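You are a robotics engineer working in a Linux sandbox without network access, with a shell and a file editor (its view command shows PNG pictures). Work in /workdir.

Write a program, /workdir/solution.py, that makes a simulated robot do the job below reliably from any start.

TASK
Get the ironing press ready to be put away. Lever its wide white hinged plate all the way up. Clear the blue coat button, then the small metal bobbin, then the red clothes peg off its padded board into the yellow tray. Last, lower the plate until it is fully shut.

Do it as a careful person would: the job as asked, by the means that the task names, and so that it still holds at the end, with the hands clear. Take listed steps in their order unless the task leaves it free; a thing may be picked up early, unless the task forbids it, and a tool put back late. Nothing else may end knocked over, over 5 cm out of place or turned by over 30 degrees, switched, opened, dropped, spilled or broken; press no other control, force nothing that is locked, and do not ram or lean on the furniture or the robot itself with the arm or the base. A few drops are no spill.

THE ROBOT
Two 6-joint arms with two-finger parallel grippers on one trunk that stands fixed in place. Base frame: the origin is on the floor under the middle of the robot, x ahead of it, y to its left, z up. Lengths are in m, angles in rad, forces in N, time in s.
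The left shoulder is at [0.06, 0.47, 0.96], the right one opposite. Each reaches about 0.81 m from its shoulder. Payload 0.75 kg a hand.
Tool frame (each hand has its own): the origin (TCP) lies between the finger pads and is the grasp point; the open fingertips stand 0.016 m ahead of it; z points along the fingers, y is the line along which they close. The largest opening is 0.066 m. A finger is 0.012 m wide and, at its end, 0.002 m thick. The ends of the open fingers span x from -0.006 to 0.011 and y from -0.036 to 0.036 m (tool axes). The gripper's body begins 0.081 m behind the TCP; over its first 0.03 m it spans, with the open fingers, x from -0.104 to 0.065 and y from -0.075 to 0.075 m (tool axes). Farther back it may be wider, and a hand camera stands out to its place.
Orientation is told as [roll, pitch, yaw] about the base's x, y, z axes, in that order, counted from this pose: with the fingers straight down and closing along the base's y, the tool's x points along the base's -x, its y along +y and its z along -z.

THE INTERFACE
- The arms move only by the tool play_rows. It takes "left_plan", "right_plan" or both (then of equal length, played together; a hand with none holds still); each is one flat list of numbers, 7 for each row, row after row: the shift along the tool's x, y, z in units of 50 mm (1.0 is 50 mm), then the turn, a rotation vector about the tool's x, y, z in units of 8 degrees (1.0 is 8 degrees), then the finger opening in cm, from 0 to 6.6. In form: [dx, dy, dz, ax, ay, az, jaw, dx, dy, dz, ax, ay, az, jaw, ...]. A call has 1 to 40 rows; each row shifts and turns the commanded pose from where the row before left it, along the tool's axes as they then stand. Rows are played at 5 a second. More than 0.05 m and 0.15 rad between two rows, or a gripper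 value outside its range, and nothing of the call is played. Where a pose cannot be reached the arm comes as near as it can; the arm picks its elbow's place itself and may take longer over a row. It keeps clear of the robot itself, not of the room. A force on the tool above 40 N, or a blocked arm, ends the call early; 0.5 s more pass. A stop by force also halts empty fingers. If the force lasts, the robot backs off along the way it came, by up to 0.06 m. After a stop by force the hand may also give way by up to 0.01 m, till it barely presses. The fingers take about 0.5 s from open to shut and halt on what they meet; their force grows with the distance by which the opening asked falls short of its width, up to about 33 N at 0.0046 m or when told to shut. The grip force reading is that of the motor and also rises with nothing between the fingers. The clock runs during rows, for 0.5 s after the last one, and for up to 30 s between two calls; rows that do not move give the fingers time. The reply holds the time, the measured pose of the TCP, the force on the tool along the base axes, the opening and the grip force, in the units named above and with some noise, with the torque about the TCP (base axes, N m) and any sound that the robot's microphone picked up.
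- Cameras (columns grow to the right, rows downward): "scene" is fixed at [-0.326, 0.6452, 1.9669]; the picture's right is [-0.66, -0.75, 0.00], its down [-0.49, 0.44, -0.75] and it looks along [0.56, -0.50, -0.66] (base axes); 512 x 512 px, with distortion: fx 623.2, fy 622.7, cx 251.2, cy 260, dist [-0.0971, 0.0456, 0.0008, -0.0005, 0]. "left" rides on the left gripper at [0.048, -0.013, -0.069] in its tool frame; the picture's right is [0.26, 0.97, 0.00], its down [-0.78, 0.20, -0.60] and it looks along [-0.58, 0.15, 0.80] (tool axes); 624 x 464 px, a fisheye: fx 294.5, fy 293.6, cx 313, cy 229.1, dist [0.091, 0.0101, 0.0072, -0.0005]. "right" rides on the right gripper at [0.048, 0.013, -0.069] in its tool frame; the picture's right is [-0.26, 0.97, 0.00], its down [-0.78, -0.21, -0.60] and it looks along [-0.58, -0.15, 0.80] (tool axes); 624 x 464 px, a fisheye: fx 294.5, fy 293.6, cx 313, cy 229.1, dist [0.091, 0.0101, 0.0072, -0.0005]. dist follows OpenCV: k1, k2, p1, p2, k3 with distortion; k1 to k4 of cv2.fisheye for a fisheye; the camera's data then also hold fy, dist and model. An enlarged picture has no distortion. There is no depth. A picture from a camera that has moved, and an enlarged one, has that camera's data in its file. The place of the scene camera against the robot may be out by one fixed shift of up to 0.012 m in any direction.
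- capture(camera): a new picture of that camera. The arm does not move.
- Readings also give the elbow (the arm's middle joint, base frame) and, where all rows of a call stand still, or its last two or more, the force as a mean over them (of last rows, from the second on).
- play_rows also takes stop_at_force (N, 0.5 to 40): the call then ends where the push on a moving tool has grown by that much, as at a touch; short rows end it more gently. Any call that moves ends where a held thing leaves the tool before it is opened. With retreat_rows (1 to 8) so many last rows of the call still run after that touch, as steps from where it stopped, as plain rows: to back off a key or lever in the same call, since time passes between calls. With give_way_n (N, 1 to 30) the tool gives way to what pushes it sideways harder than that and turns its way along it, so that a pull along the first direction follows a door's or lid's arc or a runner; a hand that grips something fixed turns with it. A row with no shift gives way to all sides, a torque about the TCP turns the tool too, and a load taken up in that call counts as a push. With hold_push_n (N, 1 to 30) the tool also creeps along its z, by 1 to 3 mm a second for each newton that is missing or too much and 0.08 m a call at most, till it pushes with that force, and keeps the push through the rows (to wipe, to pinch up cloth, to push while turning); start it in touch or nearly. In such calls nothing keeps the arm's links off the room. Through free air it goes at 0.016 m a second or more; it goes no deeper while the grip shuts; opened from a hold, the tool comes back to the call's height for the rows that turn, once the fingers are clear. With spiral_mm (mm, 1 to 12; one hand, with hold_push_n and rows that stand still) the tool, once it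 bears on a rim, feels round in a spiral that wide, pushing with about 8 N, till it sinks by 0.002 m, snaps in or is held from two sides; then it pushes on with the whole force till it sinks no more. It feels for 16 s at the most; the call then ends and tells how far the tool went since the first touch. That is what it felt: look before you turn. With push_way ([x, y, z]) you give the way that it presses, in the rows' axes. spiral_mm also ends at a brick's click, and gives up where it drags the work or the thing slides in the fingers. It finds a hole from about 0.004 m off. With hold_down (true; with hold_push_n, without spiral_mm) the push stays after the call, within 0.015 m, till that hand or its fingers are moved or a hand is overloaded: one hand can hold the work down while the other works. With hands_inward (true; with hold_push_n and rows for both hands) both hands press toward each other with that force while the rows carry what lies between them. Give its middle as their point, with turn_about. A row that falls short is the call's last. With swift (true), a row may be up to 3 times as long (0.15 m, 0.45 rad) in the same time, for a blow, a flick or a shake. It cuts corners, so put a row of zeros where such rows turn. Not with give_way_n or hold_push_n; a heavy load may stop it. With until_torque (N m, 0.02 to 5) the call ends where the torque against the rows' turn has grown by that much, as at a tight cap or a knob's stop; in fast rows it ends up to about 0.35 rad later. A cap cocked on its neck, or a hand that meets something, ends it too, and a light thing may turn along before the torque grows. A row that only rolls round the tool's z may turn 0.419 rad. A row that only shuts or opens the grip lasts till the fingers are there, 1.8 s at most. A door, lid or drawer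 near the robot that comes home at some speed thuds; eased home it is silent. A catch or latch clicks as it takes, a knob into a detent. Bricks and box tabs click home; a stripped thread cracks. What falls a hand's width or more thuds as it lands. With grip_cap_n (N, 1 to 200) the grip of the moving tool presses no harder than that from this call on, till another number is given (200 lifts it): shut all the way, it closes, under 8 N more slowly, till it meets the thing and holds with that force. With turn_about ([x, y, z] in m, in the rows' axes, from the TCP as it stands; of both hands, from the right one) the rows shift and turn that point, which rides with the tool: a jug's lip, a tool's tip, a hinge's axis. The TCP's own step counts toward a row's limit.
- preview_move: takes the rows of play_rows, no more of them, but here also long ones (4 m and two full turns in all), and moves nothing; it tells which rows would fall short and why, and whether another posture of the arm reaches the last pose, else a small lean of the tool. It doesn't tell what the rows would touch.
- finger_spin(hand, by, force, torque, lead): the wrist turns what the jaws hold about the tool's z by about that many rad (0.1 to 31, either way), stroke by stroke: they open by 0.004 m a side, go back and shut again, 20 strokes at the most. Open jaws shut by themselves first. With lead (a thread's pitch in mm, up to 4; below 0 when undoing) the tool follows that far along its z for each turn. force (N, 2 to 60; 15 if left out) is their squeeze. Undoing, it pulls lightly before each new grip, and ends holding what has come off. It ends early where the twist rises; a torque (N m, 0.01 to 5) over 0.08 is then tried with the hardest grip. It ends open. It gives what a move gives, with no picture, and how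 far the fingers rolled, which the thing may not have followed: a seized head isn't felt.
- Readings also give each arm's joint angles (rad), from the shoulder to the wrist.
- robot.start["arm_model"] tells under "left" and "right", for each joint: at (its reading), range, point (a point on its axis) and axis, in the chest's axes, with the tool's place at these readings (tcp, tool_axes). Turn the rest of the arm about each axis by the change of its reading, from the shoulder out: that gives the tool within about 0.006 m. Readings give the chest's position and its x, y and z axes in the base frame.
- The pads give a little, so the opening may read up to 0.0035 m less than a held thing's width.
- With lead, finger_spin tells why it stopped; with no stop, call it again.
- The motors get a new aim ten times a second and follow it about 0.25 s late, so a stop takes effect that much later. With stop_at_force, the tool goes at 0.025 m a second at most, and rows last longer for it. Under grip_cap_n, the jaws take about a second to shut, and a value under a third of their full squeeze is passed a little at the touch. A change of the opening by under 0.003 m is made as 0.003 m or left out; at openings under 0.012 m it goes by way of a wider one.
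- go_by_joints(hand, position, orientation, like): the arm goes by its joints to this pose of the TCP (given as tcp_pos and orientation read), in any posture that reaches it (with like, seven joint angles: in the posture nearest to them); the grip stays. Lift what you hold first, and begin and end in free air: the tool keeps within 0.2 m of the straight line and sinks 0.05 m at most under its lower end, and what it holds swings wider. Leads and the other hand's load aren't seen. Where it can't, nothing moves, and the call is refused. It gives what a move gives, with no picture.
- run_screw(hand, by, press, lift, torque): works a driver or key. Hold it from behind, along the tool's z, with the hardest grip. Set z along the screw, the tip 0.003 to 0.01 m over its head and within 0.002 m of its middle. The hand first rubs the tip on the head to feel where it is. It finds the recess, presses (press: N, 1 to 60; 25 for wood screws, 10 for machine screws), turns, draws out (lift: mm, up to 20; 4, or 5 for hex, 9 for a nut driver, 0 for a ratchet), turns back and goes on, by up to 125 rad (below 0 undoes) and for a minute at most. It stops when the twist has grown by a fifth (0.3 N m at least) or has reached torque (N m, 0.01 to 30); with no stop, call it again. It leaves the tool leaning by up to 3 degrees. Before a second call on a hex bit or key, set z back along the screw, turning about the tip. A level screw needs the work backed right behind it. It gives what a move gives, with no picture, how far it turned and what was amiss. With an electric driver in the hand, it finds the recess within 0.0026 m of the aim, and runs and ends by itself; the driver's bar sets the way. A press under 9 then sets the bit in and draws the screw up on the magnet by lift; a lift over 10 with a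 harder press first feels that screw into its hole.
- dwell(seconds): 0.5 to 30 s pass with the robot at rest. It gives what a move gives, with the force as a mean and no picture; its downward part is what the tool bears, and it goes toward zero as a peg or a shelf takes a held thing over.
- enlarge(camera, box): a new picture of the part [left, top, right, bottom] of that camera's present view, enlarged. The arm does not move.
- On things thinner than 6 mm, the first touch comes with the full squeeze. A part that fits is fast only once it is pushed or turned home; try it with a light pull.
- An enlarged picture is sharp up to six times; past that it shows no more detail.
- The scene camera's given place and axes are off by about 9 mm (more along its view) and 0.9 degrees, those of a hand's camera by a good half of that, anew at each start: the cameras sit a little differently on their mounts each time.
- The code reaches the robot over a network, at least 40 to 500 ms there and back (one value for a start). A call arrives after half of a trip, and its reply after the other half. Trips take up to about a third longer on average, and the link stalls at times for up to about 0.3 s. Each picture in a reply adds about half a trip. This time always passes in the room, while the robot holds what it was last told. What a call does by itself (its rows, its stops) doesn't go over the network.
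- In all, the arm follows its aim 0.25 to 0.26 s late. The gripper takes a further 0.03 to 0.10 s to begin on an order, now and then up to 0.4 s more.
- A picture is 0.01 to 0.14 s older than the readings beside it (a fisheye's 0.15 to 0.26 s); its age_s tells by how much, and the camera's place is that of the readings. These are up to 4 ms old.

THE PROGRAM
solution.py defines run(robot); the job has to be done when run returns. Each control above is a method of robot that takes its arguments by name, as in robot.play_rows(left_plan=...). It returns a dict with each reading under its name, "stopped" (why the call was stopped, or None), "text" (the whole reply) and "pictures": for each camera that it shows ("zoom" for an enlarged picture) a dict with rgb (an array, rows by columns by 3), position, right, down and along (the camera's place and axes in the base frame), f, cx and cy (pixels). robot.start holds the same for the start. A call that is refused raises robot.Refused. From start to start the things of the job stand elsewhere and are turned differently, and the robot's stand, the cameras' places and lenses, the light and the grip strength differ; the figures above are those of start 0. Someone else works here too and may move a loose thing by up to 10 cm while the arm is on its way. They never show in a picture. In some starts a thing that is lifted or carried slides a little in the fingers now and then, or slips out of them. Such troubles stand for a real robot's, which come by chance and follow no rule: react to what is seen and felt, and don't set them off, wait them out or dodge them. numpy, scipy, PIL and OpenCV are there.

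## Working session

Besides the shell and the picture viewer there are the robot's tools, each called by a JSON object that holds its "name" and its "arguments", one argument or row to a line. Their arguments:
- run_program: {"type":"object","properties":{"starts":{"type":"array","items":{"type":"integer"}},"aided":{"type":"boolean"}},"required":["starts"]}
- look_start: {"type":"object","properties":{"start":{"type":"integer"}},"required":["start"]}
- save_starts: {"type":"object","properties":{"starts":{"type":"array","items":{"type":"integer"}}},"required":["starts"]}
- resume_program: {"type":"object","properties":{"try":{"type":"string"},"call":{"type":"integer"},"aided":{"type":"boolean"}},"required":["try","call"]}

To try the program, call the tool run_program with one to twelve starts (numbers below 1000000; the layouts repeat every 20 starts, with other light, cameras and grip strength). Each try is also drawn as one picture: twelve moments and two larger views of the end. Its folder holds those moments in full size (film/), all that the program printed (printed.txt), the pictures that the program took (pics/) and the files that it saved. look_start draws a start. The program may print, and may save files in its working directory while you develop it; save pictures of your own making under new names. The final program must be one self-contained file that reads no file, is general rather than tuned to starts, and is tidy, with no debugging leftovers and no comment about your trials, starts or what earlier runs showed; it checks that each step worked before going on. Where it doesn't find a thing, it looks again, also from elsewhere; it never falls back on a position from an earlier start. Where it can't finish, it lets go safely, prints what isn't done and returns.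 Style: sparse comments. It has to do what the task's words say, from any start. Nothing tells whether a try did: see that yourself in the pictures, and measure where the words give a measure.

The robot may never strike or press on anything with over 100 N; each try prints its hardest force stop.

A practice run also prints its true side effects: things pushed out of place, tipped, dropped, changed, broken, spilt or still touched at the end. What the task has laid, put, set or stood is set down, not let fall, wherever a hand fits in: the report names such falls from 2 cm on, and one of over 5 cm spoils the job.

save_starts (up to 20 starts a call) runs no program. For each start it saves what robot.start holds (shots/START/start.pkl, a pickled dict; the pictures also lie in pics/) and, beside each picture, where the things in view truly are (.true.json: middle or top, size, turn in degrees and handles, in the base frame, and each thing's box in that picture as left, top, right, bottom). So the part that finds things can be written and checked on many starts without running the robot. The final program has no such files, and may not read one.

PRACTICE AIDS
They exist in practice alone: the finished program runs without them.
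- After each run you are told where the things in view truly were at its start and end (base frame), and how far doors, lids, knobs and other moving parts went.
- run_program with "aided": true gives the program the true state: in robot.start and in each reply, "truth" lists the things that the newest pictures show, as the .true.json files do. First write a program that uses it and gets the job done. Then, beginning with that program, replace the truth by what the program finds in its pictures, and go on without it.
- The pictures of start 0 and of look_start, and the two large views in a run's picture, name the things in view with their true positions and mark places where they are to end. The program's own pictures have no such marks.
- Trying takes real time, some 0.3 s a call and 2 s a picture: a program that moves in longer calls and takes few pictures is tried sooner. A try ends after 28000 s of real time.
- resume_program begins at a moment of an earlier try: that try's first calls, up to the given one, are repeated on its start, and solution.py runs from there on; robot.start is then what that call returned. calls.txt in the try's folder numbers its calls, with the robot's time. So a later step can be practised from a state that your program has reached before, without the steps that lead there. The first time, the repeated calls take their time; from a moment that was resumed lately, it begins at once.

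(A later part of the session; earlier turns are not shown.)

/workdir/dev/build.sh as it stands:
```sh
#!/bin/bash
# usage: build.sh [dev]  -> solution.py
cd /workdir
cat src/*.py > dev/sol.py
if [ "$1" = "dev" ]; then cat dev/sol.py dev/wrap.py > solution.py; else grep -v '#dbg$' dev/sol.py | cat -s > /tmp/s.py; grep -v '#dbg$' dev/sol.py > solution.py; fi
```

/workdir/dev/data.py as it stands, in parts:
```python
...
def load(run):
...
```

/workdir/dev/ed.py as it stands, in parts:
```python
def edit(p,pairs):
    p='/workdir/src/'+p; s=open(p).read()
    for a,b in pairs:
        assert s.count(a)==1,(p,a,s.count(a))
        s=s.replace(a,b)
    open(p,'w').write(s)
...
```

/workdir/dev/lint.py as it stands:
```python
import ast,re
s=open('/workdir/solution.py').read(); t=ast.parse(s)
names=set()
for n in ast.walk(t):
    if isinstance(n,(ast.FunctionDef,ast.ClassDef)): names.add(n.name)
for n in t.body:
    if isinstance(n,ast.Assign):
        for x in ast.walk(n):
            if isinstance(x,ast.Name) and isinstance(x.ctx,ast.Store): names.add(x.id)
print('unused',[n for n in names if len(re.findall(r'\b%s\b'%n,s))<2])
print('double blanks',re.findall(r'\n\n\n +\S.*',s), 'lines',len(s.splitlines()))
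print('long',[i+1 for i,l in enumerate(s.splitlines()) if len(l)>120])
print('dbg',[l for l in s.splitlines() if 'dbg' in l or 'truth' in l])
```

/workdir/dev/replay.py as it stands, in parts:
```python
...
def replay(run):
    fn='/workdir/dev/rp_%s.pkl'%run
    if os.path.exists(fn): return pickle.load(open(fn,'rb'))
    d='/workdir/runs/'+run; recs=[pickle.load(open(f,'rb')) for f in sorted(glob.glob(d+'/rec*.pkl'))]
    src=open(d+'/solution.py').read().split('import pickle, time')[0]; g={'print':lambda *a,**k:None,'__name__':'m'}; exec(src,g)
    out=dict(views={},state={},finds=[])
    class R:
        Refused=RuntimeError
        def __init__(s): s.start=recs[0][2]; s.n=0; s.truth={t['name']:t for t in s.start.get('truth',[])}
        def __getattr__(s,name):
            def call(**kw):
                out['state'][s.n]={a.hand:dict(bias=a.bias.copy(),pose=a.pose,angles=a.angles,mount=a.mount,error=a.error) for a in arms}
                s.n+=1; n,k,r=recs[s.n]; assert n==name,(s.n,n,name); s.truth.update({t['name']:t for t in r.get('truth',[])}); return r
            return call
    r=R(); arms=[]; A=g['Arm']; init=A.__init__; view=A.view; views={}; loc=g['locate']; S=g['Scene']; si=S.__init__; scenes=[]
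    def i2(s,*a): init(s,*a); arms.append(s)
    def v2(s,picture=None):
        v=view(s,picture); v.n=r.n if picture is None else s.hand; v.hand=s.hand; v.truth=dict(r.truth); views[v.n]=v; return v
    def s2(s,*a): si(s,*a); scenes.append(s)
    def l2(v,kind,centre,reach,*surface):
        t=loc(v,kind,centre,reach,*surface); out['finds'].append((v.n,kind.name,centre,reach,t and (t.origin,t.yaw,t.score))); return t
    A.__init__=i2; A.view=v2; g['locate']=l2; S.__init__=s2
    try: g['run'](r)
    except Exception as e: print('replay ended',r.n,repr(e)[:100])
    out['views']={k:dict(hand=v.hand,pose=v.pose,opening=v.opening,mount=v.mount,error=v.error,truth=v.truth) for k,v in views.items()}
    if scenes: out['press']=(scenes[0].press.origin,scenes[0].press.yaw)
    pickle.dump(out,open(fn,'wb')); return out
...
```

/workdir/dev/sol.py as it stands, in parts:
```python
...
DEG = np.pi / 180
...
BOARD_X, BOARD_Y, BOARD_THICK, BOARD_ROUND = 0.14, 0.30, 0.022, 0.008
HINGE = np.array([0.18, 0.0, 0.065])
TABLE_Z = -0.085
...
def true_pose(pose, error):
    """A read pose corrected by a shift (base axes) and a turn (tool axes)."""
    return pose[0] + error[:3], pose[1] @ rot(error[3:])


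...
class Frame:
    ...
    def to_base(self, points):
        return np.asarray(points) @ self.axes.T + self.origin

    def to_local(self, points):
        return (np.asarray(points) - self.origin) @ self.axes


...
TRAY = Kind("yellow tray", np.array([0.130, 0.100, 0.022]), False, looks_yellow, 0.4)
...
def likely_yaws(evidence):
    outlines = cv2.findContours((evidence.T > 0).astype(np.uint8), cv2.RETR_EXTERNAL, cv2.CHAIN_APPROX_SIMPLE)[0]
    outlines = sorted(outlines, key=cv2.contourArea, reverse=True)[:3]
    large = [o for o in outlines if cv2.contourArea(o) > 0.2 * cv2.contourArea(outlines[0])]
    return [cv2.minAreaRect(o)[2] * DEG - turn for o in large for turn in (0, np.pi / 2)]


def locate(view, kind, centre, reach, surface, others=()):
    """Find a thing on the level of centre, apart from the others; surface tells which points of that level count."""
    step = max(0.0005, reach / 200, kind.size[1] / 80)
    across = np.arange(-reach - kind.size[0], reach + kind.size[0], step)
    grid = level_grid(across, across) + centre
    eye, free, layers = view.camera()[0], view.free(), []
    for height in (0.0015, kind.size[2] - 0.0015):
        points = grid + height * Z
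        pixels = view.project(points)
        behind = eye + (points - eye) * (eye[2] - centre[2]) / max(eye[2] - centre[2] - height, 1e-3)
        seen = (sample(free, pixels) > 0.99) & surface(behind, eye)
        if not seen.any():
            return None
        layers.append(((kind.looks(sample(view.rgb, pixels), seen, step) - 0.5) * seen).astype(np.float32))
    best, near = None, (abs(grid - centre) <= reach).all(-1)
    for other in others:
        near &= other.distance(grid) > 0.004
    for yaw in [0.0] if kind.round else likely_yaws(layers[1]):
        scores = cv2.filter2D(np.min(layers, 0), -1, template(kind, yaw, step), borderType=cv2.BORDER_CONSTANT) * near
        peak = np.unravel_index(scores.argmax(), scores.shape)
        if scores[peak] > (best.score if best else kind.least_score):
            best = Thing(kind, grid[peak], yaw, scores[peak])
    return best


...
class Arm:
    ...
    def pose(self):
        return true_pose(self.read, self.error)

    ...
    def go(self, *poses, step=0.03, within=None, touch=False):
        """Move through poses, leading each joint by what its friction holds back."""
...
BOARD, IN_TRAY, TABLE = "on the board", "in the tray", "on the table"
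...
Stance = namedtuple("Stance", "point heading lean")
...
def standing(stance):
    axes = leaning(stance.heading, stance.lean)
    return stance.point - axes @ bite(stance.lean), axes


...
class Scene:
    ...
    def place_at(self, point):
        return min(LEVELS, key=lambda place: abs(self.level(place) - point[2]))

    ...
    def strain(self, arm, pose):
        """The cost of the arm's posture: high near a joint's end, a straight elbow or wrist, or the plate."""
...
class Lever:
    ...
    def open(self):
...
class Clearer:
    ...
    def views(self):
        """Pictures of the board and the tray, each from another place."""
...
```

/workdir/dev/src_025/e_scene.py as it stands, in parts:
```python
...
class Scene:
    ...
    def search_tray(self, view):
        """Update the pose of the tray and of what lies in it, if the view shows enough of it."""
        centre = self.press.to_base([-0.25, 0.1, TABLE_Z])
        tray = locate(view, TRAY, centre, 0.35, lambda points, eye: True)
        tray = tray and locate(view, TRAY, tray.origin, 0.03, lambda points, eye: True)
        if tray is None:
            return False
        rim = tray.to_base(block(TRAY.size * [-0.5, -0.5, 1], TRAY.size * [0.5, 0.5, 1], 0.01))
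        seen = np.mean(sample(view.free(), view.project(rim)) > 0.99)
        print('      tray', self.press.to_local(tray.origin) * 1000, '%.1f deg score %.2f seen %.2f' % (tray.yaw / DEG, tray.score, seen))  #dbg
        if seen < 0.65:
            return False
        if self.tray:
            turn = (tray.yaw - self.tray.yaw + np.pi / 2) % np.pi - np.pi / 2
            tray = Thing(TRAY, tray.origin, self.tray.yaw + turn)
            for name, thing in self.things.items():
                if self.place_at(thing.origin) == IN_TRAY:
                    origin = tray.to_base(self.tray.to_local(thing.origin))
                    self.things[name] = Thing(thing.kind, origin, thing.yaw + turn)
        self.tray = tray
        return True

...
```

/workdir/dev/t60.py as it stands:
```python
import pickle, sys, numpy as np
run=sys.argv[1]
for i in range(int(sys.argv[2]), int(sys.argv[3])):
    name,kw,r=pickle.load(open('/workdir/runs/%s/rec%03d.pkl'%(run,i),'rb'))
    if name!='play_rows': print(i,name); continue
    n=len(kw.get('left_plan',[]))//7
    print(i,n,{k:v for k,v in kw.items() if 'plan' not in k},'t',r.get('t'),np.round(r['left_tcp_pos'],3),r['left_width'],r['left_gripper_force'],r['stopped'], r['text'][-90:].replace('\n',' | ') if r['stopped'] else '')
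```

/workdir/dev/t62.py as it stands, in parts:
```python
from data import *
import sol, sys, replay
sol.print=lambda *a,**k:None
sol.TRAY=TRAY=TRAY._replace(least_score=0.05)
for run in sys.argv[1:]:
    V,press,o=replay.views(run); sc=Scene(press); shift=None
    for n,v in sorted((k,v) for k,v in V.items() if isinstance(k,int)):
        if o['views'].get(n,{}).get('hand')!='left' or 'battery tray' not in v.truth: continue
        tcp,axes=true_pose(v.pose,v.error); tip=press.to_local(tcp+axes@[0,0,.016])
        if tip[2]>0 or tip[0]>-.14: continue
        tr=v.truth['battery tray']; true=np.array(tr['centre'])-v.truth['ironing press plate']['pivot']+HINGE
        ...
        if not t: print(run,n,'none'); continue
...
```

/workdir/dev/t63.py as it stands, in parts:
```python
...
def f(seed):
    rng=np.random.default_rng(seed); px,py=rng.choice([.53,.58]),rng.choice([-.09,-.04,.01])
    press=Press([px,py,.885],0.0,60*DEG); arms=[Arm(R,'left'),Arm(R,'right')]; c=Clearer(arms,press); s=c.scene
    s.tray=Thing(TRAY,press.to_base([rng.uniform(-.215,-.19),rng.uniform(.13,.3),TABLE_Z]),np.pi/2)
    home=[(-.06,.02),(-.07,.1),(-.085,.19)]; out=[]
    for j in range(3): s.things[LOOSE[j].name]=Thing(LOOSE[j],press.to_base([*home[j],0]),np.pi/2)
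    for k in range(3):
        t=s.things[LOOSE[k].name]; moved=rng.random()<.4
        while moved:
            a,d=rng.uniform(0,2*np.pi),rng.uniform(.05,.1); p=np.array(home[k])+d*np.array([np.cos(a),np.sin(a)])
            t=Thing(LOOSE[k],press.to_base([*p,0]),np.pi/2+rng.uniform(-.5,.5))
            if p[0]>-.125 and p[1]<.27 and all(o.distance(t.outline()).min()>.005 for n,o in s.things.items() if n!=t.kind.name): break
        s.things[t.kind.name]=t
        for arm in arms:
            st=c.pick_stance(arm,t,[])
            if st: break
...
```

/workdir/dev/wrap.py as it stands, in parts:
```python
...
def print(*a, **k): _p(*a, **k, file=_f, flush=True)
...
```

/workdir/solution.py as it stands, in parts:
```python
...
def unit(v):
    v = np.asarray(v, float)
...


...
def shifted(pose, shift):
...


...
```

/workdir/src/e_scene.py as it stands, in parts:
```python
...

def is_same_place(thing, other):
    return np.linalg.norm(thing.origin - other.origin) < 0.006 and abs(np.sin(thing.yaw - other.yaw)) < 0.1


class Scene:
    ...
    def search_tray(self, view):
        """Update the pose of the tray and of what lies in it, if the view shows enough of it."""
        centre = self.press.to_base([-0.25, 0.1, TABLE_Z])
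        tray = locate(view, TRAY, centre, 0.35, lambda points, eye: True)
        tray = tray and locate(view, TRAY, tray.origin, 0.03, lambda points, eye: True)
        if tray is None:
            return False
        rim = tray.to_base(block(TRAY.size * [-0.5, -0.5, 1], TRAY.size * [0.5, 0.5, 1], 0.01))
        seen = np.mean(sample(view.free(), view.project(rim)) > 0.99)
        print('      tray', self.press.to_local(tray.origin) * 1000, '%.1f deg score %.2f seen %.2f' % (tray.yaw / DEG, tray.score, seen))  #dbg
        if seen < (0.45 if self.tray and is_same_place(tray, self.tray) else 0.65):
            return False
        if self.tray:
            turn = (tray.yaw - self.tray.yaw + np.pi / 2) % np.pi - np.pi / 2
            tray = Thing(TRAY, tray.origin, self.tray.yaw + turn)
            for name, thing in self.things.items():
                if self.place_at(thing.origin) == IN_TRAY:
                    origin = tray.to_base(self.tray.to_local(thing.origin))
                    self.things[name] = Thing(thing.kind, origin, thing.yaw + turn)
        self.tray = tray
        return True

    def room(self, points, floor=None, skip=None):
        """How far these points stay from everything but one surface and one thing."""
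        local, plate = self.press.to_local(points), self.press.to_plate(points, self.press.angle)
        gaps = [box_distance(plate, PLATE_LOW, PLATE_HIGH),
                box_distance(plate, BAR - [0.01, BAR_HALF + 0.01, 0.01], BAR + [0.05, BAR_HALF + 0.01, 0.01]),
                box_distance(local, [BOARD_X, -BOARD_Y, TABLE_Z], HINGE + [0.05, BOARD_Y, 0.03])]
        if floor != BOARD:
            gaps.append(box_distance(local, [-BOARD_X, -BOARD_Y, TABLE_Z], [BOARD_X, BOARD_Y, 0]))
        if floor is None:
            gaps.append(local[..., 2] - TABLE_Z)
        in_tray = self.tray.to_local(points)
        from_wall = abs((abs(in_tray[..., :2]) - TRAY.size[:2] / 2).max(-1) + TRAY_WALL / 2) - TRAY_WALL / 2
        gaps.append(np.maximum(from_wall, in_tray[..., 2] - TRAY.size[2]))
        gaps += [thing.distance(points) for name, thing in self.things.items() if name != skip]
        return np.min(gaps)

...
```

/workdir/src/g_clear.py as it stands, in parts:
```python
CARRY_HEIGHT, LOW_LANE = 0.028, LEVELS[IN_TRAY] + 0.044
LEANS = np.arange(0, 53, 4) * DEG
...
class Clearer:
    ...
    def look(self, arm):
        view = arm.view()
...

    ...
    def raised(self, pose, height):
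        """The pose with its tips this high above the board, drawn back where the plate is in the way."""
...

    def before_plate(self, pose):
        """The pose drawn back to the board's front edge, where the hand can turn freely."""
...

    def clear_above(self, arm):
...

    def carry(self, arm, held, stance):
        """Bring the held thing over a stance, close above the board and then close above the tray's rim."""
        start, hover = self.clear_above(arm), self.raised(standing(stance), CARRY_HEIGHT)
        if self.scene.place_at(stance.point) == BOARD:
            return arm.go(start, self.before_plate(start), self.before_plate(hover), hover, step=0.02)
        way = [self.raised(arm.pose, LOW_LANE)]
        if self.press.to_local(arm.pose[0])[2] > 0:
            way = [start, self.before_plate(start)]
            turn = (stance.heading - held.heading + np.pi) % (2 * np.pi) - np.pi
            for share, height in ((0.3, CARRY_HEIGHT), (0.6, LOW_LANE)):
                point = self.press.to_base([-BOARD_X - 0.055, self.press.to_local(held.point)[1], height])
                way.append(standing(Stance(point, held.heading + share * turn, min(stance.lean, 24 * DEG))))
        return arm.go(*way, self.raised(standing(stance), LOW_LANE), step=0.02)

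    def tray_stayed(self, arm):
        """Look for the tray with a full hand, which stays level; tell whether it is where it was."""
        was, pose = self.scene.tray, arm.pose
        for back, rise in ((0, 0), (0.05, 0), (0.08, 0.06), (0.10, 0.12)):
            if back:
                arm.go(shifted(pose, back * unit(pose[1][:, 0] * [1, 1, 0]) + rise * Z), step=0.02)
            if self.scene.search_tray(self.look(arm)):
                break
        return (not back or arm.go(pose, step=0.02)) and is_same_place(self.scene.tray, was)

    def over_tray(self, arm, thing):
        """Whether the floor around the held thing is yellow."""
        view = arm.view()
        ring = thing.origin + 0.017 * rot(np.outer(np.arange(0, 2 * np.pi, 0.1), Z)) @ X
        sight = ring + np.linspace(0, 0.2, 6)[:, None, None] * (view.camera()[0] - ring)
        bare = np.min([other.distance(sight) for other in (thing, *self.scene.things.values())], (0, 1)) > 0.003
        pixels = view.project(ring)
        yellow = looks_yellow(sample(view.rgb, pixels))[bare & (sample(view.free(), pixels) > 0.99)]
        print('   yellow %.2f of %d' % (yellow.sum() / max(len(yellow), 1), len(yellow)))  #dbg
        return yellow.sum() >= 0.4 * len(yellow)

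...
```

```bash
cd /workdir/dev && cat > /tmp/e4.py <<'EOF'
import sys; sys.path.insert(0, '/workdir/dev')
from ed import edit
s=open('/workdir/src/g_clear.py').read()
def part(a,b): i=s.index(a); return s[i:s.index(b,i)]
edit('g_clear.py', [
(part("    def carry(", "    def tray_stayed"), '''    def step_down(self, arm, held, stance):
        """Poses that lead off the board's front edge and down, turning part of the way to a stance."""
        turn = (stance.heading - held.heading + np.pi) % (2 * np.pi) - np.pi
        for share, height in ((0.3, CARRY_HEIGHT), (0.6, LOW_LANE)):
            point = self.press.to_base([-BOARD_X - 0.055, self.press.to_local(held.point)[1], height])
            poses = {lean: standing(Stance(point, held.heading + share * turn, lean)) for lean in LEANS[::-1]}
            yield poses[min(poses, key=lambda lean: self.scene.strain(arm, poses[lean]) + abs(lean - stance.lean))]

    def carry(self, arm, held, stance):
        """Bring the held thing over a stance, close above the board and then close above the tray's rim."""
        start, hover = self.clear_above(arm), self.raised(standing(stance), CARRY_HEIGHT)
        if self.scene.place_at(stance.point) == BOARD:
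            return arm.go(start, self.before_plate(start), self.before_plate(hover), hover, step=0.02)
        if self.press.to_local(arm.pose[0])[2] > 0:
            way = start, self.before_plate(start), *self.step_down(arm, held, stance)
        else:
            way = [self.raised(arm.pose, LOW_LANE)]
        return arm.go(*way, self.raised(standing(stance), LOW_LANE), step=0.02)

'''),
])
EOF
python /tmp/e4.py && sed -i 's/moved=rng.random()<.4/moved=rng.random()<.5/' t63.py && time python t63.py 100
```

```text
body fingers load forearm wrist jump miss spare rows high
blue coat button 100
[[ 12.98  14.99  16.    88.8    0.27   0.07   0.     0.    15.     0.  ]
 [ 16.03  16.    16.79  99.51   0.4    0.09   0.01   0.23  16.     0.  ]
 [ 26.4   24.75  23.51 137.17   0.61   0.12   0.02   0.43  22.     0.  ]
 [ 63.28  26.    26.   175.32   0.79   0.18   0.03   0.62  34.     0.  ]
 [ 69.32  26.    26.   195.92   0.88   0.27   1.86   0.73  38.     6.  ]]
metal bobbin 100
[[ 14.07  14.41  17.    95.81   0.29   0.06   0.     0.34  13.     0.  ]
 [ 16.09  17.    17.    95.81   0.39   0.08   0.     0.38  15.     0.  ]
 [ 25.    26.    25.01 119.08   0.7    0.1    0.01   0.52  20.     0.  ]
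 [ 54.91  26.    26.   155.2    0.87   0.17   0.03   0.82  29.05   6.  ]
 [ 70.74  26.    26.   183.24   0.94   0.21   0.03   0.97  33.     7.  ]]
red clothes peg 100
[[  8.19   6.2    8.63  56.42   0.35   0.06   0.     0.37  12.     0.  ]
 [ 13.18  15.57  12.93  73.3    0.42   0.06   0.     0.51  13.     0.  ]
 [ 25.02  15.98  23.16  88.37   0.82   0.08   0.01   0.69  15.5    6.  ]
 [ 34.6   27.95  24.21 108.52   0.97   0.22   0.03   0.89  34.    14.  ]
 [ 52.21  28.    26.71 117.58   1.02   0.26   0.03   0.9   40.    16.  ]]
(0, True, np.float64(0.58), np.float64(-0.04), 'left', -49, 52, 38, 40) [ 39.2   21.21  22.57 152.47   0.39   0.26   1.86   0.    38.     0.  ]
(2, True, np.float64(0.58), np.float64(0.01), 'left', 263, 52, -92, 48) [14.9   6.2  23.42 76.01  0.82  0.08  0.01  0.59 20.    0.  ]
real	4m35.534s
user	8m33.433s
sys	0m0.306s
```

```bash
cd /workdir && bash dev/build.sh && python dev/lint.py; cd dev && python smoke.py 026_start50 ../solution.py 2>&1 | tail -1 | cut -c1-150; cd .. && bash dev/build.sh dev
```

```text
unused ['run']
double blanks [] lines 1419
long []
dbg []
reached 160 of 161 calls 148 | Done: the button, the bobbin and the peg are in the tray, and the press is shut.
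```

{"name": "run_program", "arguments": {
  "starts": [45,47,48,50],
  "aided": true
}}

```text
start 45: the program ran to its end; ended at 300 s after 177 calls; force stops 1, the hardest at 40 N; side effects: none; picture: runs/029_start45/film.png
truly, at the start (base frame, m): ironing press plate middle [0.59, -0.09, 0.998], turned to 25.0 degrees (shut 0.0, open 60.0); coat button middle [0.52, -0.07, 0.887], turned 90.0 degrees; battery tray middle [0.374, 0.211, 0.811], turned -88.0 degrees; empty bobbin middle [0.51, 0.01, 0.891], turned 90.0 degrees; clothes peg middle [0.495, 0.1, 0.89], turned 90.0 degrees; sewing machine stitch dial middle [0.548, 0.48, 1.0], turned to 0.0 degrees (shut 0.0, open 180.0); red thread spool middle [0.64, 0.48, 1.106], turned 90.0 degrees; sewing machine handwheel middle [0.62, 0.418, 1.02], turned to 0.0 degrees (shut 0.0, open 360.0); sewing machine run switch middle [0.547, 0.48, 0.905], turned to -0.0 degrees (shut 0.0, open 50.0); bobbin winder spindle middle [0.63, 0.6, 1.083], turned to 0.0 degrees (shut 0.0, open 360.0); sewing machine winder switch middle [0.62, 0.66, 1.093], turned to -0.0 degrees (shut 0.0, open 50.0); sewing machine middle [0.595, 0.66, 0.97], turned -90.0 degrees
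truly, at the end (base frame, m): ironing press plate middle [0.586, -0.09, 0.921], turned to -0.0 degrees (shut 0.0, open 60.0); coat button middle [0.396, 0.241, 0.806], turned 173.0 degrees; battery tray middle [0.376, 0.209, 0.811], turned -88.0 degrees; empty bobbin middle [0.394, 0.19, 0.81], turned 75.0 degrees; clothes peg middle [0.361, 0.212, 0.809], turned 97.0 degrees
truly, parts that move: ironing press plate turns from 0 (shut) to 60 (open) degrees: 25 at the start, -0 to 60 on the way, -0 at the end; sewing machine stitch dial turns from 0 (shut) to 180 (open) degrees: 0 at the start, 0 to 0 on the way, 0 at the end; sewing machine handwheel turns from 0 (shut) to 360 (open) degrees: 0 at the start, 0 to 0 on the way, 0 at the end; sewing machine run switch turns from 0 (shut) to 50 (open) degrees: -0 at the start, -0 to -0 on the way, -0 at the end; bobbin winder spindle turns from 0 (shut) to 360 (open) degrees: 0 at the start, 0 to 0 on the way, 0 at the end; sewing machine winder switch turns from 0 (shut) to 50 (open) degrees: -0 at the start, -0 to -0 on the way, -0 at the end; ironing press heating shoe turns from -2 (shut) to 2 (open) degrees: 0.7 at the start, 0 to 1.2 on the way, 0 at the end; ironing press heat dial turns from 0 (shut) to 180 (open) degrees: 0 at the start, 0 to 0 on the way, 0 at the end

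start 47: the program ran to its end; ended at 256 s after 157 calls; force stops 0; side effects: none; picture: runs/029_start47/film.png
truly, at the start (base frame, m): ironing press plate middle [0.54, 0.01, 0.998], turned to 25.0 degrees (shut 0.0, open 60.0); coat button middle [0.47, 0.03, 0.887], turned 90.0 degrees; battery tray middle [0.318, 0.179, 0.811], turned 91.0 degrees; empty bobbin middle [0.46, 0.11, 0.891], turned 90.0 degrees; clothes peg middle [0.445, 0.2, 0.89], turned 90.0 degrees; sewing machine stitch dial middle [0.498, 0.58, 1.0], turned to 0.0 degrees (shut 0.0, open 180.0); sewing machine handwheel middle [0.57, 0.518, 1.02], turned to 0.0 degrees (shut 0.0, open 360.0); red thread spool middle [0.59, 0.58, 1.106], turned 90.0 degrees; sewing machine run switch middle [0.497, 0.58, 0.905], turned to -0.0 degrees (shut 0.0, open 50.0); sewing machine middle [0.545, 0.76, 0.97], turned -90.0 degrees
truly, at the end (base frame, m): ironing press plate middle [0.536, 0.01, 0.921], turned to -0.0 degrees (shut 0.0, open 60.0); coat button middle [0.335, 0.146, 0.806], turned 90.0 degrees; battery tray middle [0.316, 0.182, 0.811], turned 90.0 degrees; empty bobbin middle [0.334, 0.205, 0.81], turned 108.0 degrees; clothes peg middle [0.296, 0.179, 0.809], turned 89.0 degrees; ironing press heat dial middle [0.427, 0.14, 0.834], turned to 0.0 degrees (shut 0.0, open 180.0)
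truly, parts that move: ironing press plate turns from 0 (shut) to 60 (open) degrees: 25 at the start, 0 to 60 on the way, -0 at the end; sewing machine stitch dial turns from 0 (shut) to 180 (open) degrees: 0 at the start, 0 to 0 on the way, 0 at the end; sewing machine handwheel turns from 0 (shut) to 360 (open) degrees: 0 at the start, 0 to 0 on the way, 0 at the end; sewing machine run switch turns from 0 (shut) to 50 (open) degrees: -0 at the start, -0 to -0 on the way, -0 at the end; ironing press heating shoe turns from -2 (shut) to 2 (open) degrees: 0.7 at the start, 0 to 1.2 on the way, 0 at the end; ironing press heat dial turns from 0 (shut) to 180 (open) degrees: 0 at the start, 0 to 0 on the way, 0 at the end; right sewing drawer slides from 0 (shut) to 320 (open) mm: 0 at the start, 0 to 0 on the way, 0 at the end

start 48: the program ran to its end; ended at 277 s after 172 calls; force stops 0; side effects: none; picture: runs/029_start48/film.png
truly, at the start (base frame, m): ironing press plate middle [0.59, -0.04, 0.998], turned to 25.0 degrees (shut 0.0, open 60.0); coat button middle [0.52, -0.02, 0.887], turned 90.0 degrees; battery tray middle [0.376, 0.127, 0.811], turned 91.0 degrees; empty bobbin middle [0.51, 0.06, 0.891], turned 90.0 degrees; clothes peg middle [0.495, 0.15, 0.89], turned 90.0 degrees; sewing machine stitch dial middle [0.548, 0.53, 1.0], turned to 0.0 degrees (shut 0.0, open 180.0); sewing machine handwheel middle [0.62, 0.468, 1.02], turned to 0.0 degrees (shut 0.0, open 360.0); red thread spool middle [0.64, 0.53, 1.106], turned 90.0 degrees; sewing machine run switch middle [0.547, 0.53, 0.905], turned to -0.0 degrees (shut 0.0, open 50.0); bobbin winder spindle middle [0.63, 0.65, 1.083], turned to 0.0 degrees (shut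 0.0, open 360.0); sewing machine winder switch middle [0.62, 0.71, 1.093], turned to -0.0 degrees (shut 0.0, open 50.0); sewing machine middle [0.595, 0.71, 0.97], turned -90.0 degrees
truly, at the end (base frame, m): ironing press plate middle [0.586, -0.04, 0.921], turned to -0.0 degrees (shut 0.0, open 60.0); coat button middle [0.4, 0.095, 0.806], turned 88.0 degrees; battery tray middle [0.377, 0.126, 0.811], turned 91.0 degrees; empty bobbin middle [0.395, 0.155, 0.81], turned 93.0 degrees; clothes peg middle [0.36, 0.126, 0.809], turned 103.0 degrees
truly, parts that move: ironing press plate turns from 0 (shut) to 60 (open) degrees: 25 at the start, -0 to 60 on the way, -0 at the end; sewing machine stitch dial turns from 0 (shut) to 180 (open) degrees: 0 at the start, 0 to 0 on the way, 0 at the end; sewing machine handwheel turns from 0 (shut) to 360 (open) degrees: 0 at the start, 0 to 0 on the way, 0 at the end; sewing machine run switch turns from 0 (shut) to 50 (open) degrees: -0 at the start, -0 to -0 on the way, -0 at the end; bobbin winder spindle turns from 0 (shut) to 360 (open) degrees: 0 at the start, 0 to 0 on the way, 0 at the end; sewing machine winder switch turns from 0 (shut) to 50 (open) degrees: -0 at the start, -0 to -0 on the way, -0 at the end; ironing press heating shoe turns from -2 (shut) to 2 (open) degrees: 0.7 at the start, 0 to 1.2 on the way, 0 at the end; right sewing drawer slides from 0 (shut) to 320 (open) mm: 0 at the start, 0 to 0 on the way, 0 at the end

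start 50: the program ran to its end; ended at 260 s after 163 calls; force stops 0; side effects: none; picture: runs/029_start50/film.png
truly, at the start (base frame, m): ironing press plate middle [0.59, 0.01, 0.998], turned to 25.0 degrees (shut 0.0, open 60.0); coat button middle [0.52, 0.03, 0.887], turned 90.0 degrees; battery tray middle [0.39, 0.21, 0.811], turned 90.0 degrees; empty bobbin middle [0.51, 0.11, 0.891], turned 90.0 degrees; clothes peg middle [0.495, 0.2, 0.89], turned 90.0 degrees; sewing machine stitch dial middle [0.548, 0.58, 1.0], turned to 0.0 degrees (shut 0.0, open 180.0); sewing machine handwheel middle [0.62, 0.518, 1.02], turned to 0.0 degrees (shut 0.0, open 360.0); red thread spool middle [0.64, 0.58, 1.106], turned 90.0 degrees; sewing machine run switch middle [0.547, 0.58, 0.905], turned to -0.0 degrees (shut 0.0, open 50.0); bobbin winder spindle middle [0.63, 0.7, 1.083], turned to 0.0 degrees (shut 0.0, open 360.0)
truly, at the end (base frame, m): ironing press plate middle [0.586, 0.01, 0.921], turned to -0.0 degrees (shut 0.0, open 60.0); coat button middle [0.411, 0.193, 0.806], turned 128.0 degrees; battery tray middle [0.389, 0.219, 0.811], turned 91.0 degrees; empty bobbin middle [0.407, 0.255, 0.81], turned 163.0 degrees; clothes peg middle [0.388, 0.222, 0.809], turned -172.0 degrees; ironing press heat dial middle [0.477, 0.14, 0.834], turned to 0.0 degrees (shut 0.0, open 180.0)
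truly, parts that move: ironing press plate turns from 0 (shut) to 60 (open) degrees: 25 at the start, -0 to 60 on the way, -0 at the end; sewing machine stitch dial turns from 0 (shut) to 180 (open) degrees: 0 at the start, 0 to 0 on the way, 0 at the end; sewing machine handwheel turns from 0 (shut) to 360 (open) degrees: 0 at the start, 0 to 0 on the way, 0 at the end; sewing machine run switch turns from 0 (shut) to 50 (open) degrees: -0 at the start, -0 to -0 on the way, -0 at the end; bobbin winder spindle turns from 0 (shut) to 360 (open) degrees: 0 at the start, 0 to 0 on the way, 0 at the end; ironing press heating shoe turns from -2 (shut) to 2 (open) degrees: 0.7 at the start, -0 to 1.2 on the way, -0 at the end; ironing press heat dial turns from 0 (shut) to 180 (open) degrees: 0 at the start, 0 to 0 on the way, 0 at the end; right sewing drawer slides from 0 (shut) to 320 (open) mm: 0 at the start, 0 to 0 on the way, 0 at the end
```

```bash
cd /workdir && bash dev/build.sh; for d in runs/029_*; do echo $d; awk '/set down/{f=1; print substr($0,1,90); next} /   down /{f=0; print substr($0,1,22)} f{print substr($0,1,90)}' $d/log.txt; done; cd dev; python t62.py 029_start45 029_start47 029_start48 029_start50 | grep -v " h [0-9] \| h -"
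```

```text
runs/029_start45
   set down in the tray [-187.6  337.2  -81. ] [ 34. -19.] 36 32 1.3 0.0203
      tray [-204.2  305.2  -85. ] 90.0 deg score 0.48 seen 0.93
      touch 0.008 [ 2.  -1.6  1.9] tip 1.9 [-0.4  0.2 16.6]
   down True 0.0203 [0
   set down in the tray [-184.2  278.3  -81. ] [-25. -19.] -39 16 0.7 0.0203
      tray [-206.6  301.6  -85. ] 90.0 deg score 0.41 seen 0.86
      touch 0.008 [ 1.4 -0.4  1.8] tip 1.8 [-3.1  4.1 13.9]
   down True 0.0185 [0
   set down in the tray [-220.8  299.6  -81. ] [-0. 19.] -84 8 2.1 0.0133
      touch 0.008 [ 0.1 -0.1 -0.7] tip -0.7 [-4.8  5.  13.7]
   down True 0.0133 [0
runs/029_start47
   set down in the tray [-192.5  136.2  -81. ] [-34. -19.] -47 16 0.4 0.0204
      tray [-212.2  171.8  -85. ] 85.6 deg score 0.51 seen 0.77
      touch 0.008 [-1.3 -0.1  0.4] tip 0.4 [ 1.1  0.6 11.9]
   down True 0.0204 [0
   set down in the tray [-196.2  193.4  -81. ] [ 25. -19.] -17 8 0.6 0.0199
      tray [-213.4  168.8  -85. ] 88.1 deg score 0.50 seen 0.71
      touch 0.008 [ 1.3 -1.3  0.1] tip 0.0 [-1.1  1.1 16.5]
   down True 0.0197 [0
   set down in the tray [-233.4  170.7  -81. ] [-0. 19.] -92 16 2.1 0.0132
      touch 0.008 [ 0.6  0.3 -1.6] tip -1.6 [ 1.7  1.  12.2]
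   down True 0.0132 [0
runs/029_start48
   set down in the tray [-183.8  132.5  -81. ] [34. 19.] -48 24 0.7 0.0203
      tray [-203.5  167.9  -85. ] 90.0 deg score 0.52 seen 0.75
      touch 0.008 [1.2 2.2 0.6] tip 0.5 [-5.6  5.4 11.1]
   down True 0.0203 [0
   set down in the tray [-182.8  194.2  -81. ] [-25.  19.] -17 16 0.8 0.02
      tray [-202.3  169.7  -85. ] 90.0 deg score 0.46 seen 0.68
      touch 0.008 [ 0.6  0.7 -0.2] tip -0.3 [ 0.   0.7 12.2]
   down True 0.0187 [0
   set down in the tray [-222.   167.4  -81. ] [  0. -19.] -77 8 2.2 0.013
      touch 0.008 [1.2 0.1 1.7] tip 1.7 [-0.1  1.5 14.3]
   down True 0.013 [0.
runs/029_start50
   set down in the tray [-168.8  175.8  -81. ] [-25. -19.] -8 24 0.8 0.0203
      tray [-187.8  199.1  -85. ] -90.0 deg score 0.46 seen 0.65
      touch 0.008 [ 1.2  0.5 -0.6] tip -0.6 [-1.2  1.4 11.7]
   down True 0.0203 [0
   set down in the tray [-170.   236.6  -81. ] [ 34. -19.] 37 32 1.1 0.0199
      tray [-190.8  200.4  -85. ] -88.5 deg score 0.45 seen 0.87
      touch 0.008 [0.4 0.8 0.3] tip 0.3 [-0.2  0.9 14.7]
   down True 0.0199 [0
   set down in the tray [-190.8  204.4  -81. ] [0. 0.] 7 8 2.4 0.0129
      tray [-175.1  177.6  -85. ] 1.2 deg score 0.43 seen 0.52
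      touch 0.008 [0.2 0.  0.4] tip 0.4 [-2.   1.2 15.1]
   down True 0.0133 [0
029_start45 68 h 45 w 20 err [-0. 14.] yaw -39 score 0.37 seen 0.69
029_start45 70 h 44 w 20 err [-1.  2.] yaw -90 score 0.36 seen 0.81
029_start45 102 h 50 w 18 err [-0.  2.] yaw 68 score 0.38 seen 0.69
029_start45 104 h 53 w 18 err [-0.  1.] yaw 90 score 0.36 seen 0.78
029_start45 129 h 47 w 13 err [-1.  1.] yaw -87 score 0.35 seen 0.63
029_start45 131 h 50 w 13 err [-1.  0.] yaw -87 score 0.29 seen 0.48
029_start47 57 h 45 w 20 err [3. 2.] yaw 61 score 0.37 seen 0.66
029_start47 59 h 48 w 20 err [-0.  3.] yaw 86 score 0.51 seen 0.77
029_start47 86 h 49 w 20 err [ 3. -0.] yaw 88 score 0.50 seen 0.71
029_start47 111 h 48 w 13 err [ 2. 33.] yaw 88 score 0.37 seen 0.63
029_start47 113 h 51 w 13 err [2. 2.] yaw 87 score 0.31 seen 0.54
029_start48 64 h 42 w 20 err [ 2. -6.] yaw 62 score 0.35 seen 0.65
029_start48 66 h 41 w 20 err [1. 1.] yaw 90 score 0.52 seen 0.75
029_start48 104 h 47 w 19 err [2. 2.] yaw 90 score 0.46 seen 0.68
029_start48 129 h 45 w 13 err [ 1. -2.] yaw -87 score 0.34 seen 0.58
029_start48 131 h 45 w 13 err [ 1. -2.] yaw -87 score 0.23 seen 0.37
029_start50 60 h 41 w 20 err [1. 1.] yaw 90 score 0.38 seen 0.69
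029_start50 62 h 40 w 20 err [ 2. -1.] yaw -90 score 0.46 seen 0.65
029_start50 94 h 48 w 20 err [ 6. 17.] yaw -37 score 0.27 seen 0.66
029_start50 96 h 48 w 20 err [ -4. -37.] yaw 49 score 0.24 seen 0.58
029_start50 120 h 44 w 13 err [ 34. -37.] yaw 16 score 0.22 seen 0.63
029_start50 122 h 44 w 13 err [ 15. -36.] yaw 27 score 0.30 seen 0.47
```

```bash
cd /workdir/dev && cat > /tmp/e5.py <<'EOF'
import sys; sys.path.insert(0, '/workdir/dev')
from ed import edit
edit('c_things.py', [
("def locate(view, kind, centre, reach, surface, others=()):", "def locate(view, kind, centre, reach, surface, others=(), yaws=None):"),
("    for yaw in [0.0] if kind.round else likely_yaws(layers[1]):", "    for yaw in [0.0] if kind.round else yaws or likely_yaws(layers[1]):"),
])
EOF
python /tmp/e5.py && cat > t64.py <<'EOF'
from data import *
import sol, sys, replay
sol.print=lambda *a,**k:None
K=TRAY._replace(least_score=0.05); rng=np.random.default_rng(0)
for run in sys.argv[1:]:
    V,press,o=replay.views(run)
    for n,v in sorted((k,v) for k,v in V.items() if isinstance(k,int)):
        if o['views'].get(n,{}).get('hand')!='left' or 'battery tray' not in v.truth: continue
        tcp,axes=true_pose(v.pose,v.error); tip=press.to_local(tcp+axes@[0,0,.016])
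        if tip[2]>0 or tip[0]>-.14 or tip[2]<-.06: continue
        tr=v.truth['battery tray']; true=np.array(tr['centre'])-v.truth['ironing press plate']['pivot']+HINGE; true[2]=TABLE_Z
        yaw=[x for k,x in tr.items() if 'turn' in k or 'yaw' in k][0]*DEG
        t=locate(v,K,press.to_base(true),0.03,lambda p,e:True,yaws=[yaw]); bad=[]
        for d in (.012,.02,.05,.1):
            for a in np.arange(8)*np.pi/4:
                c=press.to_base(true+d*np.array([np.cos(a),np.sin(a),0])); u=locate(v,K,c,0.03,lambda p,e:True,yaws=[yaw])
                if u and np.linalg.norm(u.origin-c)<.006: bad.append((d,round(a/DEG),round(float(u.score),2)))
        print(run,n,'w %.0f'%(v.opening*1000),'err',np.round((press.to_local(t.origin)-true)[:2]*1000),'score %.2f'%t.score,bad)
EOF
time python t64.py 029_start45 029_start47 029_start48 029_start50
```

```text
029_start45 68 w 20 err [-1.  4.] score 0.45 []
029_start45 70 w 20 err [-0.  2.] score 0.35 [(0.05, 0, 0.17)]
029_start45 102 w 18 err [-0.  1.] score 0.48 []
029_start45 104 w 18 err [-0.  1.] score 0.36 []
029_start45 129 w 13 err [-1. -0.] score 0.36 [(0.05, 0, 0.14)]
029_start45 131 w 13 err [-1. -0.] score 0.29 [(0.05, 0, 0.18)]
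029_start47 57 w 20 err [1. 3.] score 0.47 []
029_start47 59 w 20 err [-0.  2.] score 0.53 []
029_start47 86 w 20 err [2. 0.] score 0.50 []
029_start47 111 w 13 err [ 2. 29.] score 0.36 [(0.05, 0, 0.18)]
029_start47 113 w 13 err [4. 3.] score 0.31 [(0.05, 0, 0.22)]
029_start48 64 w 20 err [-0.  1.] score 0.42 []
029_start48 66 w 20 err [-0.  1.] score 0.53 []
029_start48 104 w 19 err [-0.  1.] score 0.47 []
029_start48 129 w 13 err [ 0. -1.] score 0.35 [(0.05, 0, 0.12)]
029_start48 131 w 13 err [-1. -3.] score 0.24 [(0.05, 0, 0.19)]
029_start50 60 w 20 err [1. 1.] score 0.38 []
029_start50 62 w 20 err [ 2. -1.] score 0.46 []
029_start50 94 w 20 err [ 1. -3.] score 0.32 []
029_start50 96 w 20 err [ 1. -1.] score 0.29 []
029_start50 120 w 13 err [ 1. -3.] score 0.27 []
029_start50 122 w 13 err [ 2. -4.] score 0.29 []
real	0m30.223s
user	0m28.830s
sys	0m1.179s
```

```bash
cd /workdir/dev && cat > /tmp/e6.py <<'EOF'
import sys; sys.path.insert(0, '/workdir/dev')
from ed import edit
s=open('/workdir/src/g_clear.py').read()
def part(a,b): i=s.index(a); return s[i:s.index(b,i)]
edit('g_clear.py', [
(part("    def tray_stayed(", "    def over_tray"), '''    def tray_stayed(self, arm):
        """Look for the tray with a full hand, which stays level; tell whether it is where it was."""
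        was, pose = self.scene.tray, arm.pose
        if self.scene.tray_is_there(self.look(arm)):
            return True
        for back, rise in ((0.04, 0.085), (0.10, 0.125), (0.15, 0.15)):
            arm.go(shifted(pose, back * unit(pose[1][:, 0] * [1, 1, 0]) + rise * Z), step=0.02)
            if self.scene.search_tray(self.look(arm)):
                break
        return arm.go(pose, step=0.02) and is_same_place(self.scene.tray, was)

'''),
])
edit('e_scene.py', [
("        if seen < (0.45 if self.tray and is_same_place(tray, self.tray) else 0.65):\n", "        if seen < 0.65:\n"),
("""        tray = locate(view, TRAY, centre, 0.35, lambda points, eye: True)
        tray = tray and locate(view, TRAY, tray.origin, 0.03, lambda points, eye: True)
""", """        tray = locate(view, TRAY, centre, 0.35, anywhere)
        tray = tray and locate(view, TRAY, tray.origin, 0.03, anywhere)
"""),
("def is_same_place(", '''def anywhere(points, eye):
    return True


def is_same_place('''),
("    def room(self, points", '''    def tray_is_there(self, view):
        """Whether a close view of a part of the tray bears out its known pose."""
        tray = locate(view, TRAY._replace(least_score=0.25), self.tray.origin, 0.03, anywhere, yaws=[self.tray.yaw])
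        print('      tray there?', tray and (tray.origin - self.tray.origin) * 1000, tray and '%.2f' % tray.score)  #dbg
        return tray and is_same_place(tray, self.tray)

    def room(self, points'''),
])
EOF
python /tmp/e6.py; cd ..; bash dev/build.sh && python dev/lint.py; cd dev && python smoke.py 029_start50 ../solution.py 2>&1 | tail -1 | cut -c1-150; cd ..; sed -n '/def deliver/,$p' src/g_clear.py; python - <<'EOF'
import pickle,glob
EOF
```

```text
unused ['run']
double blanks [] lines 1429
long []
dbg []
reached 163 of 164 calls 206 | Done: the button, the bobbin and the peg are in the tray, and the press is shut.
    def deliver(self, arm, kind, held):
        """Set the held thing down in the tray, or else on the board; tell whether it went into the tray."""
        scene, source, failed = self.scene, self.scene.place_at(held.point), []
        scene.things.pop(kind.name, None)
        arm.go(shifted(arm.pose, 0.006 * Z), self.raised(standing(held), LEVELS[source] + CARRY_HEIGHT), step=0.012)
        for attempt in range(8):
            if arm.empty:
                print('   LOST IT')  #dbg
                return False
            place, stance = IN_TRAY, attempt < 6 and self.set_down_stance(arm, kind, held, IN_TRAY, failed)
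            if not stance:
                place, stance = BOARD, self.set_down_stance(arm, kind, held, BOARD, failed)
            if not stance:
                place, stance = source, held
            print('   set down', place, self.press.to_local(stance.point) * 1000, scene.tray.to_local(stance.point)[:2] * 1000, '%.0f %.0f %.1f' % (stance.heading / DEG, stance.lean / DEG, scene.cost), arm.width)  #dbg
            if not self.carry(arm, held, stance) or arm.empty or (place == IN_TRAY and not self.tray_stayed(arm)):
                continue
            landed = not arm.empty and arm.touch_down(standing(stance), stance.point[2], 0.005 + 0.002 * attempt)
            print('   down', landed, arm.width, np.round(arm.angles, 2).tolist())  #dbg
            thing = Thing(kind, stance.point, stance.heading)
            if landed and not arm.empty and (place != IN_TRAY or self.over_tray(arm, thing)):
                self.release(arm, kind)
                scene.things[kind.name] = thing
                return place == IN_TRAY
            failed.append(stance)
        return False

    def release(self, arm, kind):
        arm.push([arm.pose], [-2 * Z])
        arm.set_jaw(max(arm.width, kind.size[1]) + 0.007)
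        arm.go(shifted(arm.pose, 0.008 * Z), step=0.008)

    def move(self, arm, thing, stance, least_width):
        """Pick a thing and deliver it; tell whether that worked. What is still held after a failure is put back."""
        held = None
        try:
            held = self.pick(arm, thing, stance, least_width)
            return held and self.deliver(arm, thing.kind, held)
        finally:
            if held and arm.jaw == 0.0 and not arm.empty:
                self.carry(arm, held, held)
                arm.touch_down(standing(held), held.point[2], np.inf)
            if arm.jaw == 0.0:
                self.release(arm, thing.kind)
            above = self.clear_above(arm)
            arm.go(above, shifted(self.before_plate(above), 0.02 * Z), step=0.02)

    def stow(self, kind):
        """Bring one thing into the tray, and see that it lies there."""
        failed = []
        for attempt in itertools.count():
            thing = self.find(kind)
            if thing is None and kind.name not in self.stowed:
                raise Trouble("the %s was not found" % kind.name)
            if thing is None or self.scene.place_at(thing.origin) == IN_TRAY:
                if kind.name not in self.stowed:
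                    print("The %s slipped and fell into the tray." % kind.name)
                self.stowed.add(kind.name)
                return
            if attempt == 10:
                raise Trouble("the %s could not be moved" % kind.name)
            self.stowed.discard(kind.name)
            for arm in self.arms.values():
                stance = self.pick_stance(arm, thing, failed)
                if stance:
                    break
            else:
                raise Trouble("the %s lies out of reach" % kind.name)
            print(kind.name, arm.hand, '%.0f %.0f %.1f' % (stance.heading / DEG, stance.lean / DEG, self.scene.cost))  #dbg
            if self.move(arm, thing, stance, (0.7 if attempt < 3 else 0.3) * kind.size[1]):
                self.stowed.add(kind.name)
            else:
                failed.append(stance)

    def confirm(self):
        """Before the plate comes down, see that the earlier things still lie in the tray."""
        for kind in LOOSE[:-1]:
            self.stow(kind)
```

```bash
cd /workdir && for d in runs/021_* runs/022_* runs/026_* runs/027_* runs/029_*; do [ -f $d/log.txt ] && echo $d $(awk '/^metal bobbin/{f=1; printf "| lean %s: ", $5} /^red/{f=0} f&&/width/{printf "%s ", $2} f&&/set down/{printf "%s(%s) ", $NF, $(NF-2)} f&&/   down /{printf "%s ", $3}' $d/log.txt); done; cd dev; python t60.py 029_start45 96 112; cat > t65.py <<'EOF'
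import pickle, sys, numpy as np, cv2
ims=[]
for a in sys.argv[1:]:
    run,ids=a.split(':')
    for i in ids.split(','):
        im=pickle.load(open('/workdir/runs/%s/rec%03d.pkl'%(run,int(i)),'rb'))[2]['pictures']['left']['rgb']
        c=cv2.resize(im[140:280,240:380],None,fx=2.5,fy=2.5,interpolation=cv2.INTER_CUBIC); cv2.putText(c,'%s %s'%(run,i),(2,14),0,0.5,(255,0,0),1); ims.append(c)
while len(ims)%4: ims.append(ims[0]*0)
cv2.imwrite('/workdir/pics/v.png',np.vstack([np.hstack(ims[i:i+4]) for i in range(0,len(ims),4)])[...,::-1])
EOF
python t65.py 029_start45:102,104 029_start48:104 029_start47:86
```

```text
runs/021_start14 | lean 16: 0.0201 0.02(16) 0.0188
runs/021_start2 | lean 28: | lean 28: 0.0203 0.0199(16) 0.0199
runs/021_start5 | lean 28: 0.0203 0.02(16) 0.02
runs/021_start8 | lean 20: 0.0201 0.0201(16) 0.0189
runs/022_start24 | lean 16: 0.0202 0.0202(16) 0.0202
runs/022_start26 | lean 28: 0.0202 0.0202(24) 0.0195
runs/022_start29 | lean 16: | lean 28: 0.0199 0.0199(16) 0.0199
runs/022_start32 | lean 12: 0.0201 0.0201(16) 0.0201
runs/022_start33 | lean 16: 0.0202 0.0202(16) 0.0202
runs/022_start36 | lean 12: 0.0202 0.0202(16) 0.0202
runs/026_start48 | lean 20: 0.02 0.02(16) 0.02
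runs/026_start50 | lean 12: 0.0199 0.0199(16) 0.0199
runs/027_start45 | lean 28: 0.0203 0.0199(48) 0.0199 | lean 48: | lean 52: 0.0189 0.0189(32) 0.0189
runs/027_start47 | lean 16: 0.0201 0.02(48) 0.0189 | lean 48: 0.0188 0.0187(16) 0.0188
runs/027_start48 | lean 20: 0.02 0.02(48) 0.019 | lean 48: 0.0187 0.019(32) 0.0187
runs/027_start51
runs/029_start45 | lean 28: 0.0203 0.0203(16) 0.0185
runs/029_start47 | lean 12: 0.0199 0.0199(8) 0.0197
runs/029_start48 | lean 20: 0.02 0.02(16) 0.0187
runs/029_start50 | lean 12: | lean 32: 0.0199 0.0199(32) 0.0199
96 11 {} t 152.1 [0.51  0.009 0.905] 0.0423 0.0 None 
97 capture
98 3 {'grip_cap_n': 18} t 154.5 [0.509 0.007 0.905] 0.0203 15.9 None 
99 3 {'grip_cap_n': 18} t 155.8 [0.509 0.007 0.905] 0.0203 15.9 None 
100 7 {} t 157.8 [0.509 0.008 0.927] 0.0203 16.3 None 
101 23 {} t 164.9 [0.398 0.184 0.87 ] 0.0185 18.4 None 
102 capture
103 4 {} t 166.9 [0.36  0.214 0.872] 0.0185 18.7 None 
104 capture
105 5 {} t 169.1 [0.333 0.235 0.929] 0.0185 18.3 None 
106 capture
107 7 {} t 171.7 [0.398 0.184 0.871] 0.0185 18.8 None 
108 5 {} t 173.4 [0.4   0.185 0.831] 0.0185 17.9 None 
109 2 {} t 174.4 [0.398 0.186 0.828] 0.0185 18.7 None 
110 7 {} t 176.5 [0.399 0.184 0.824] 0.0185 19.1 None 
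111 capture
```

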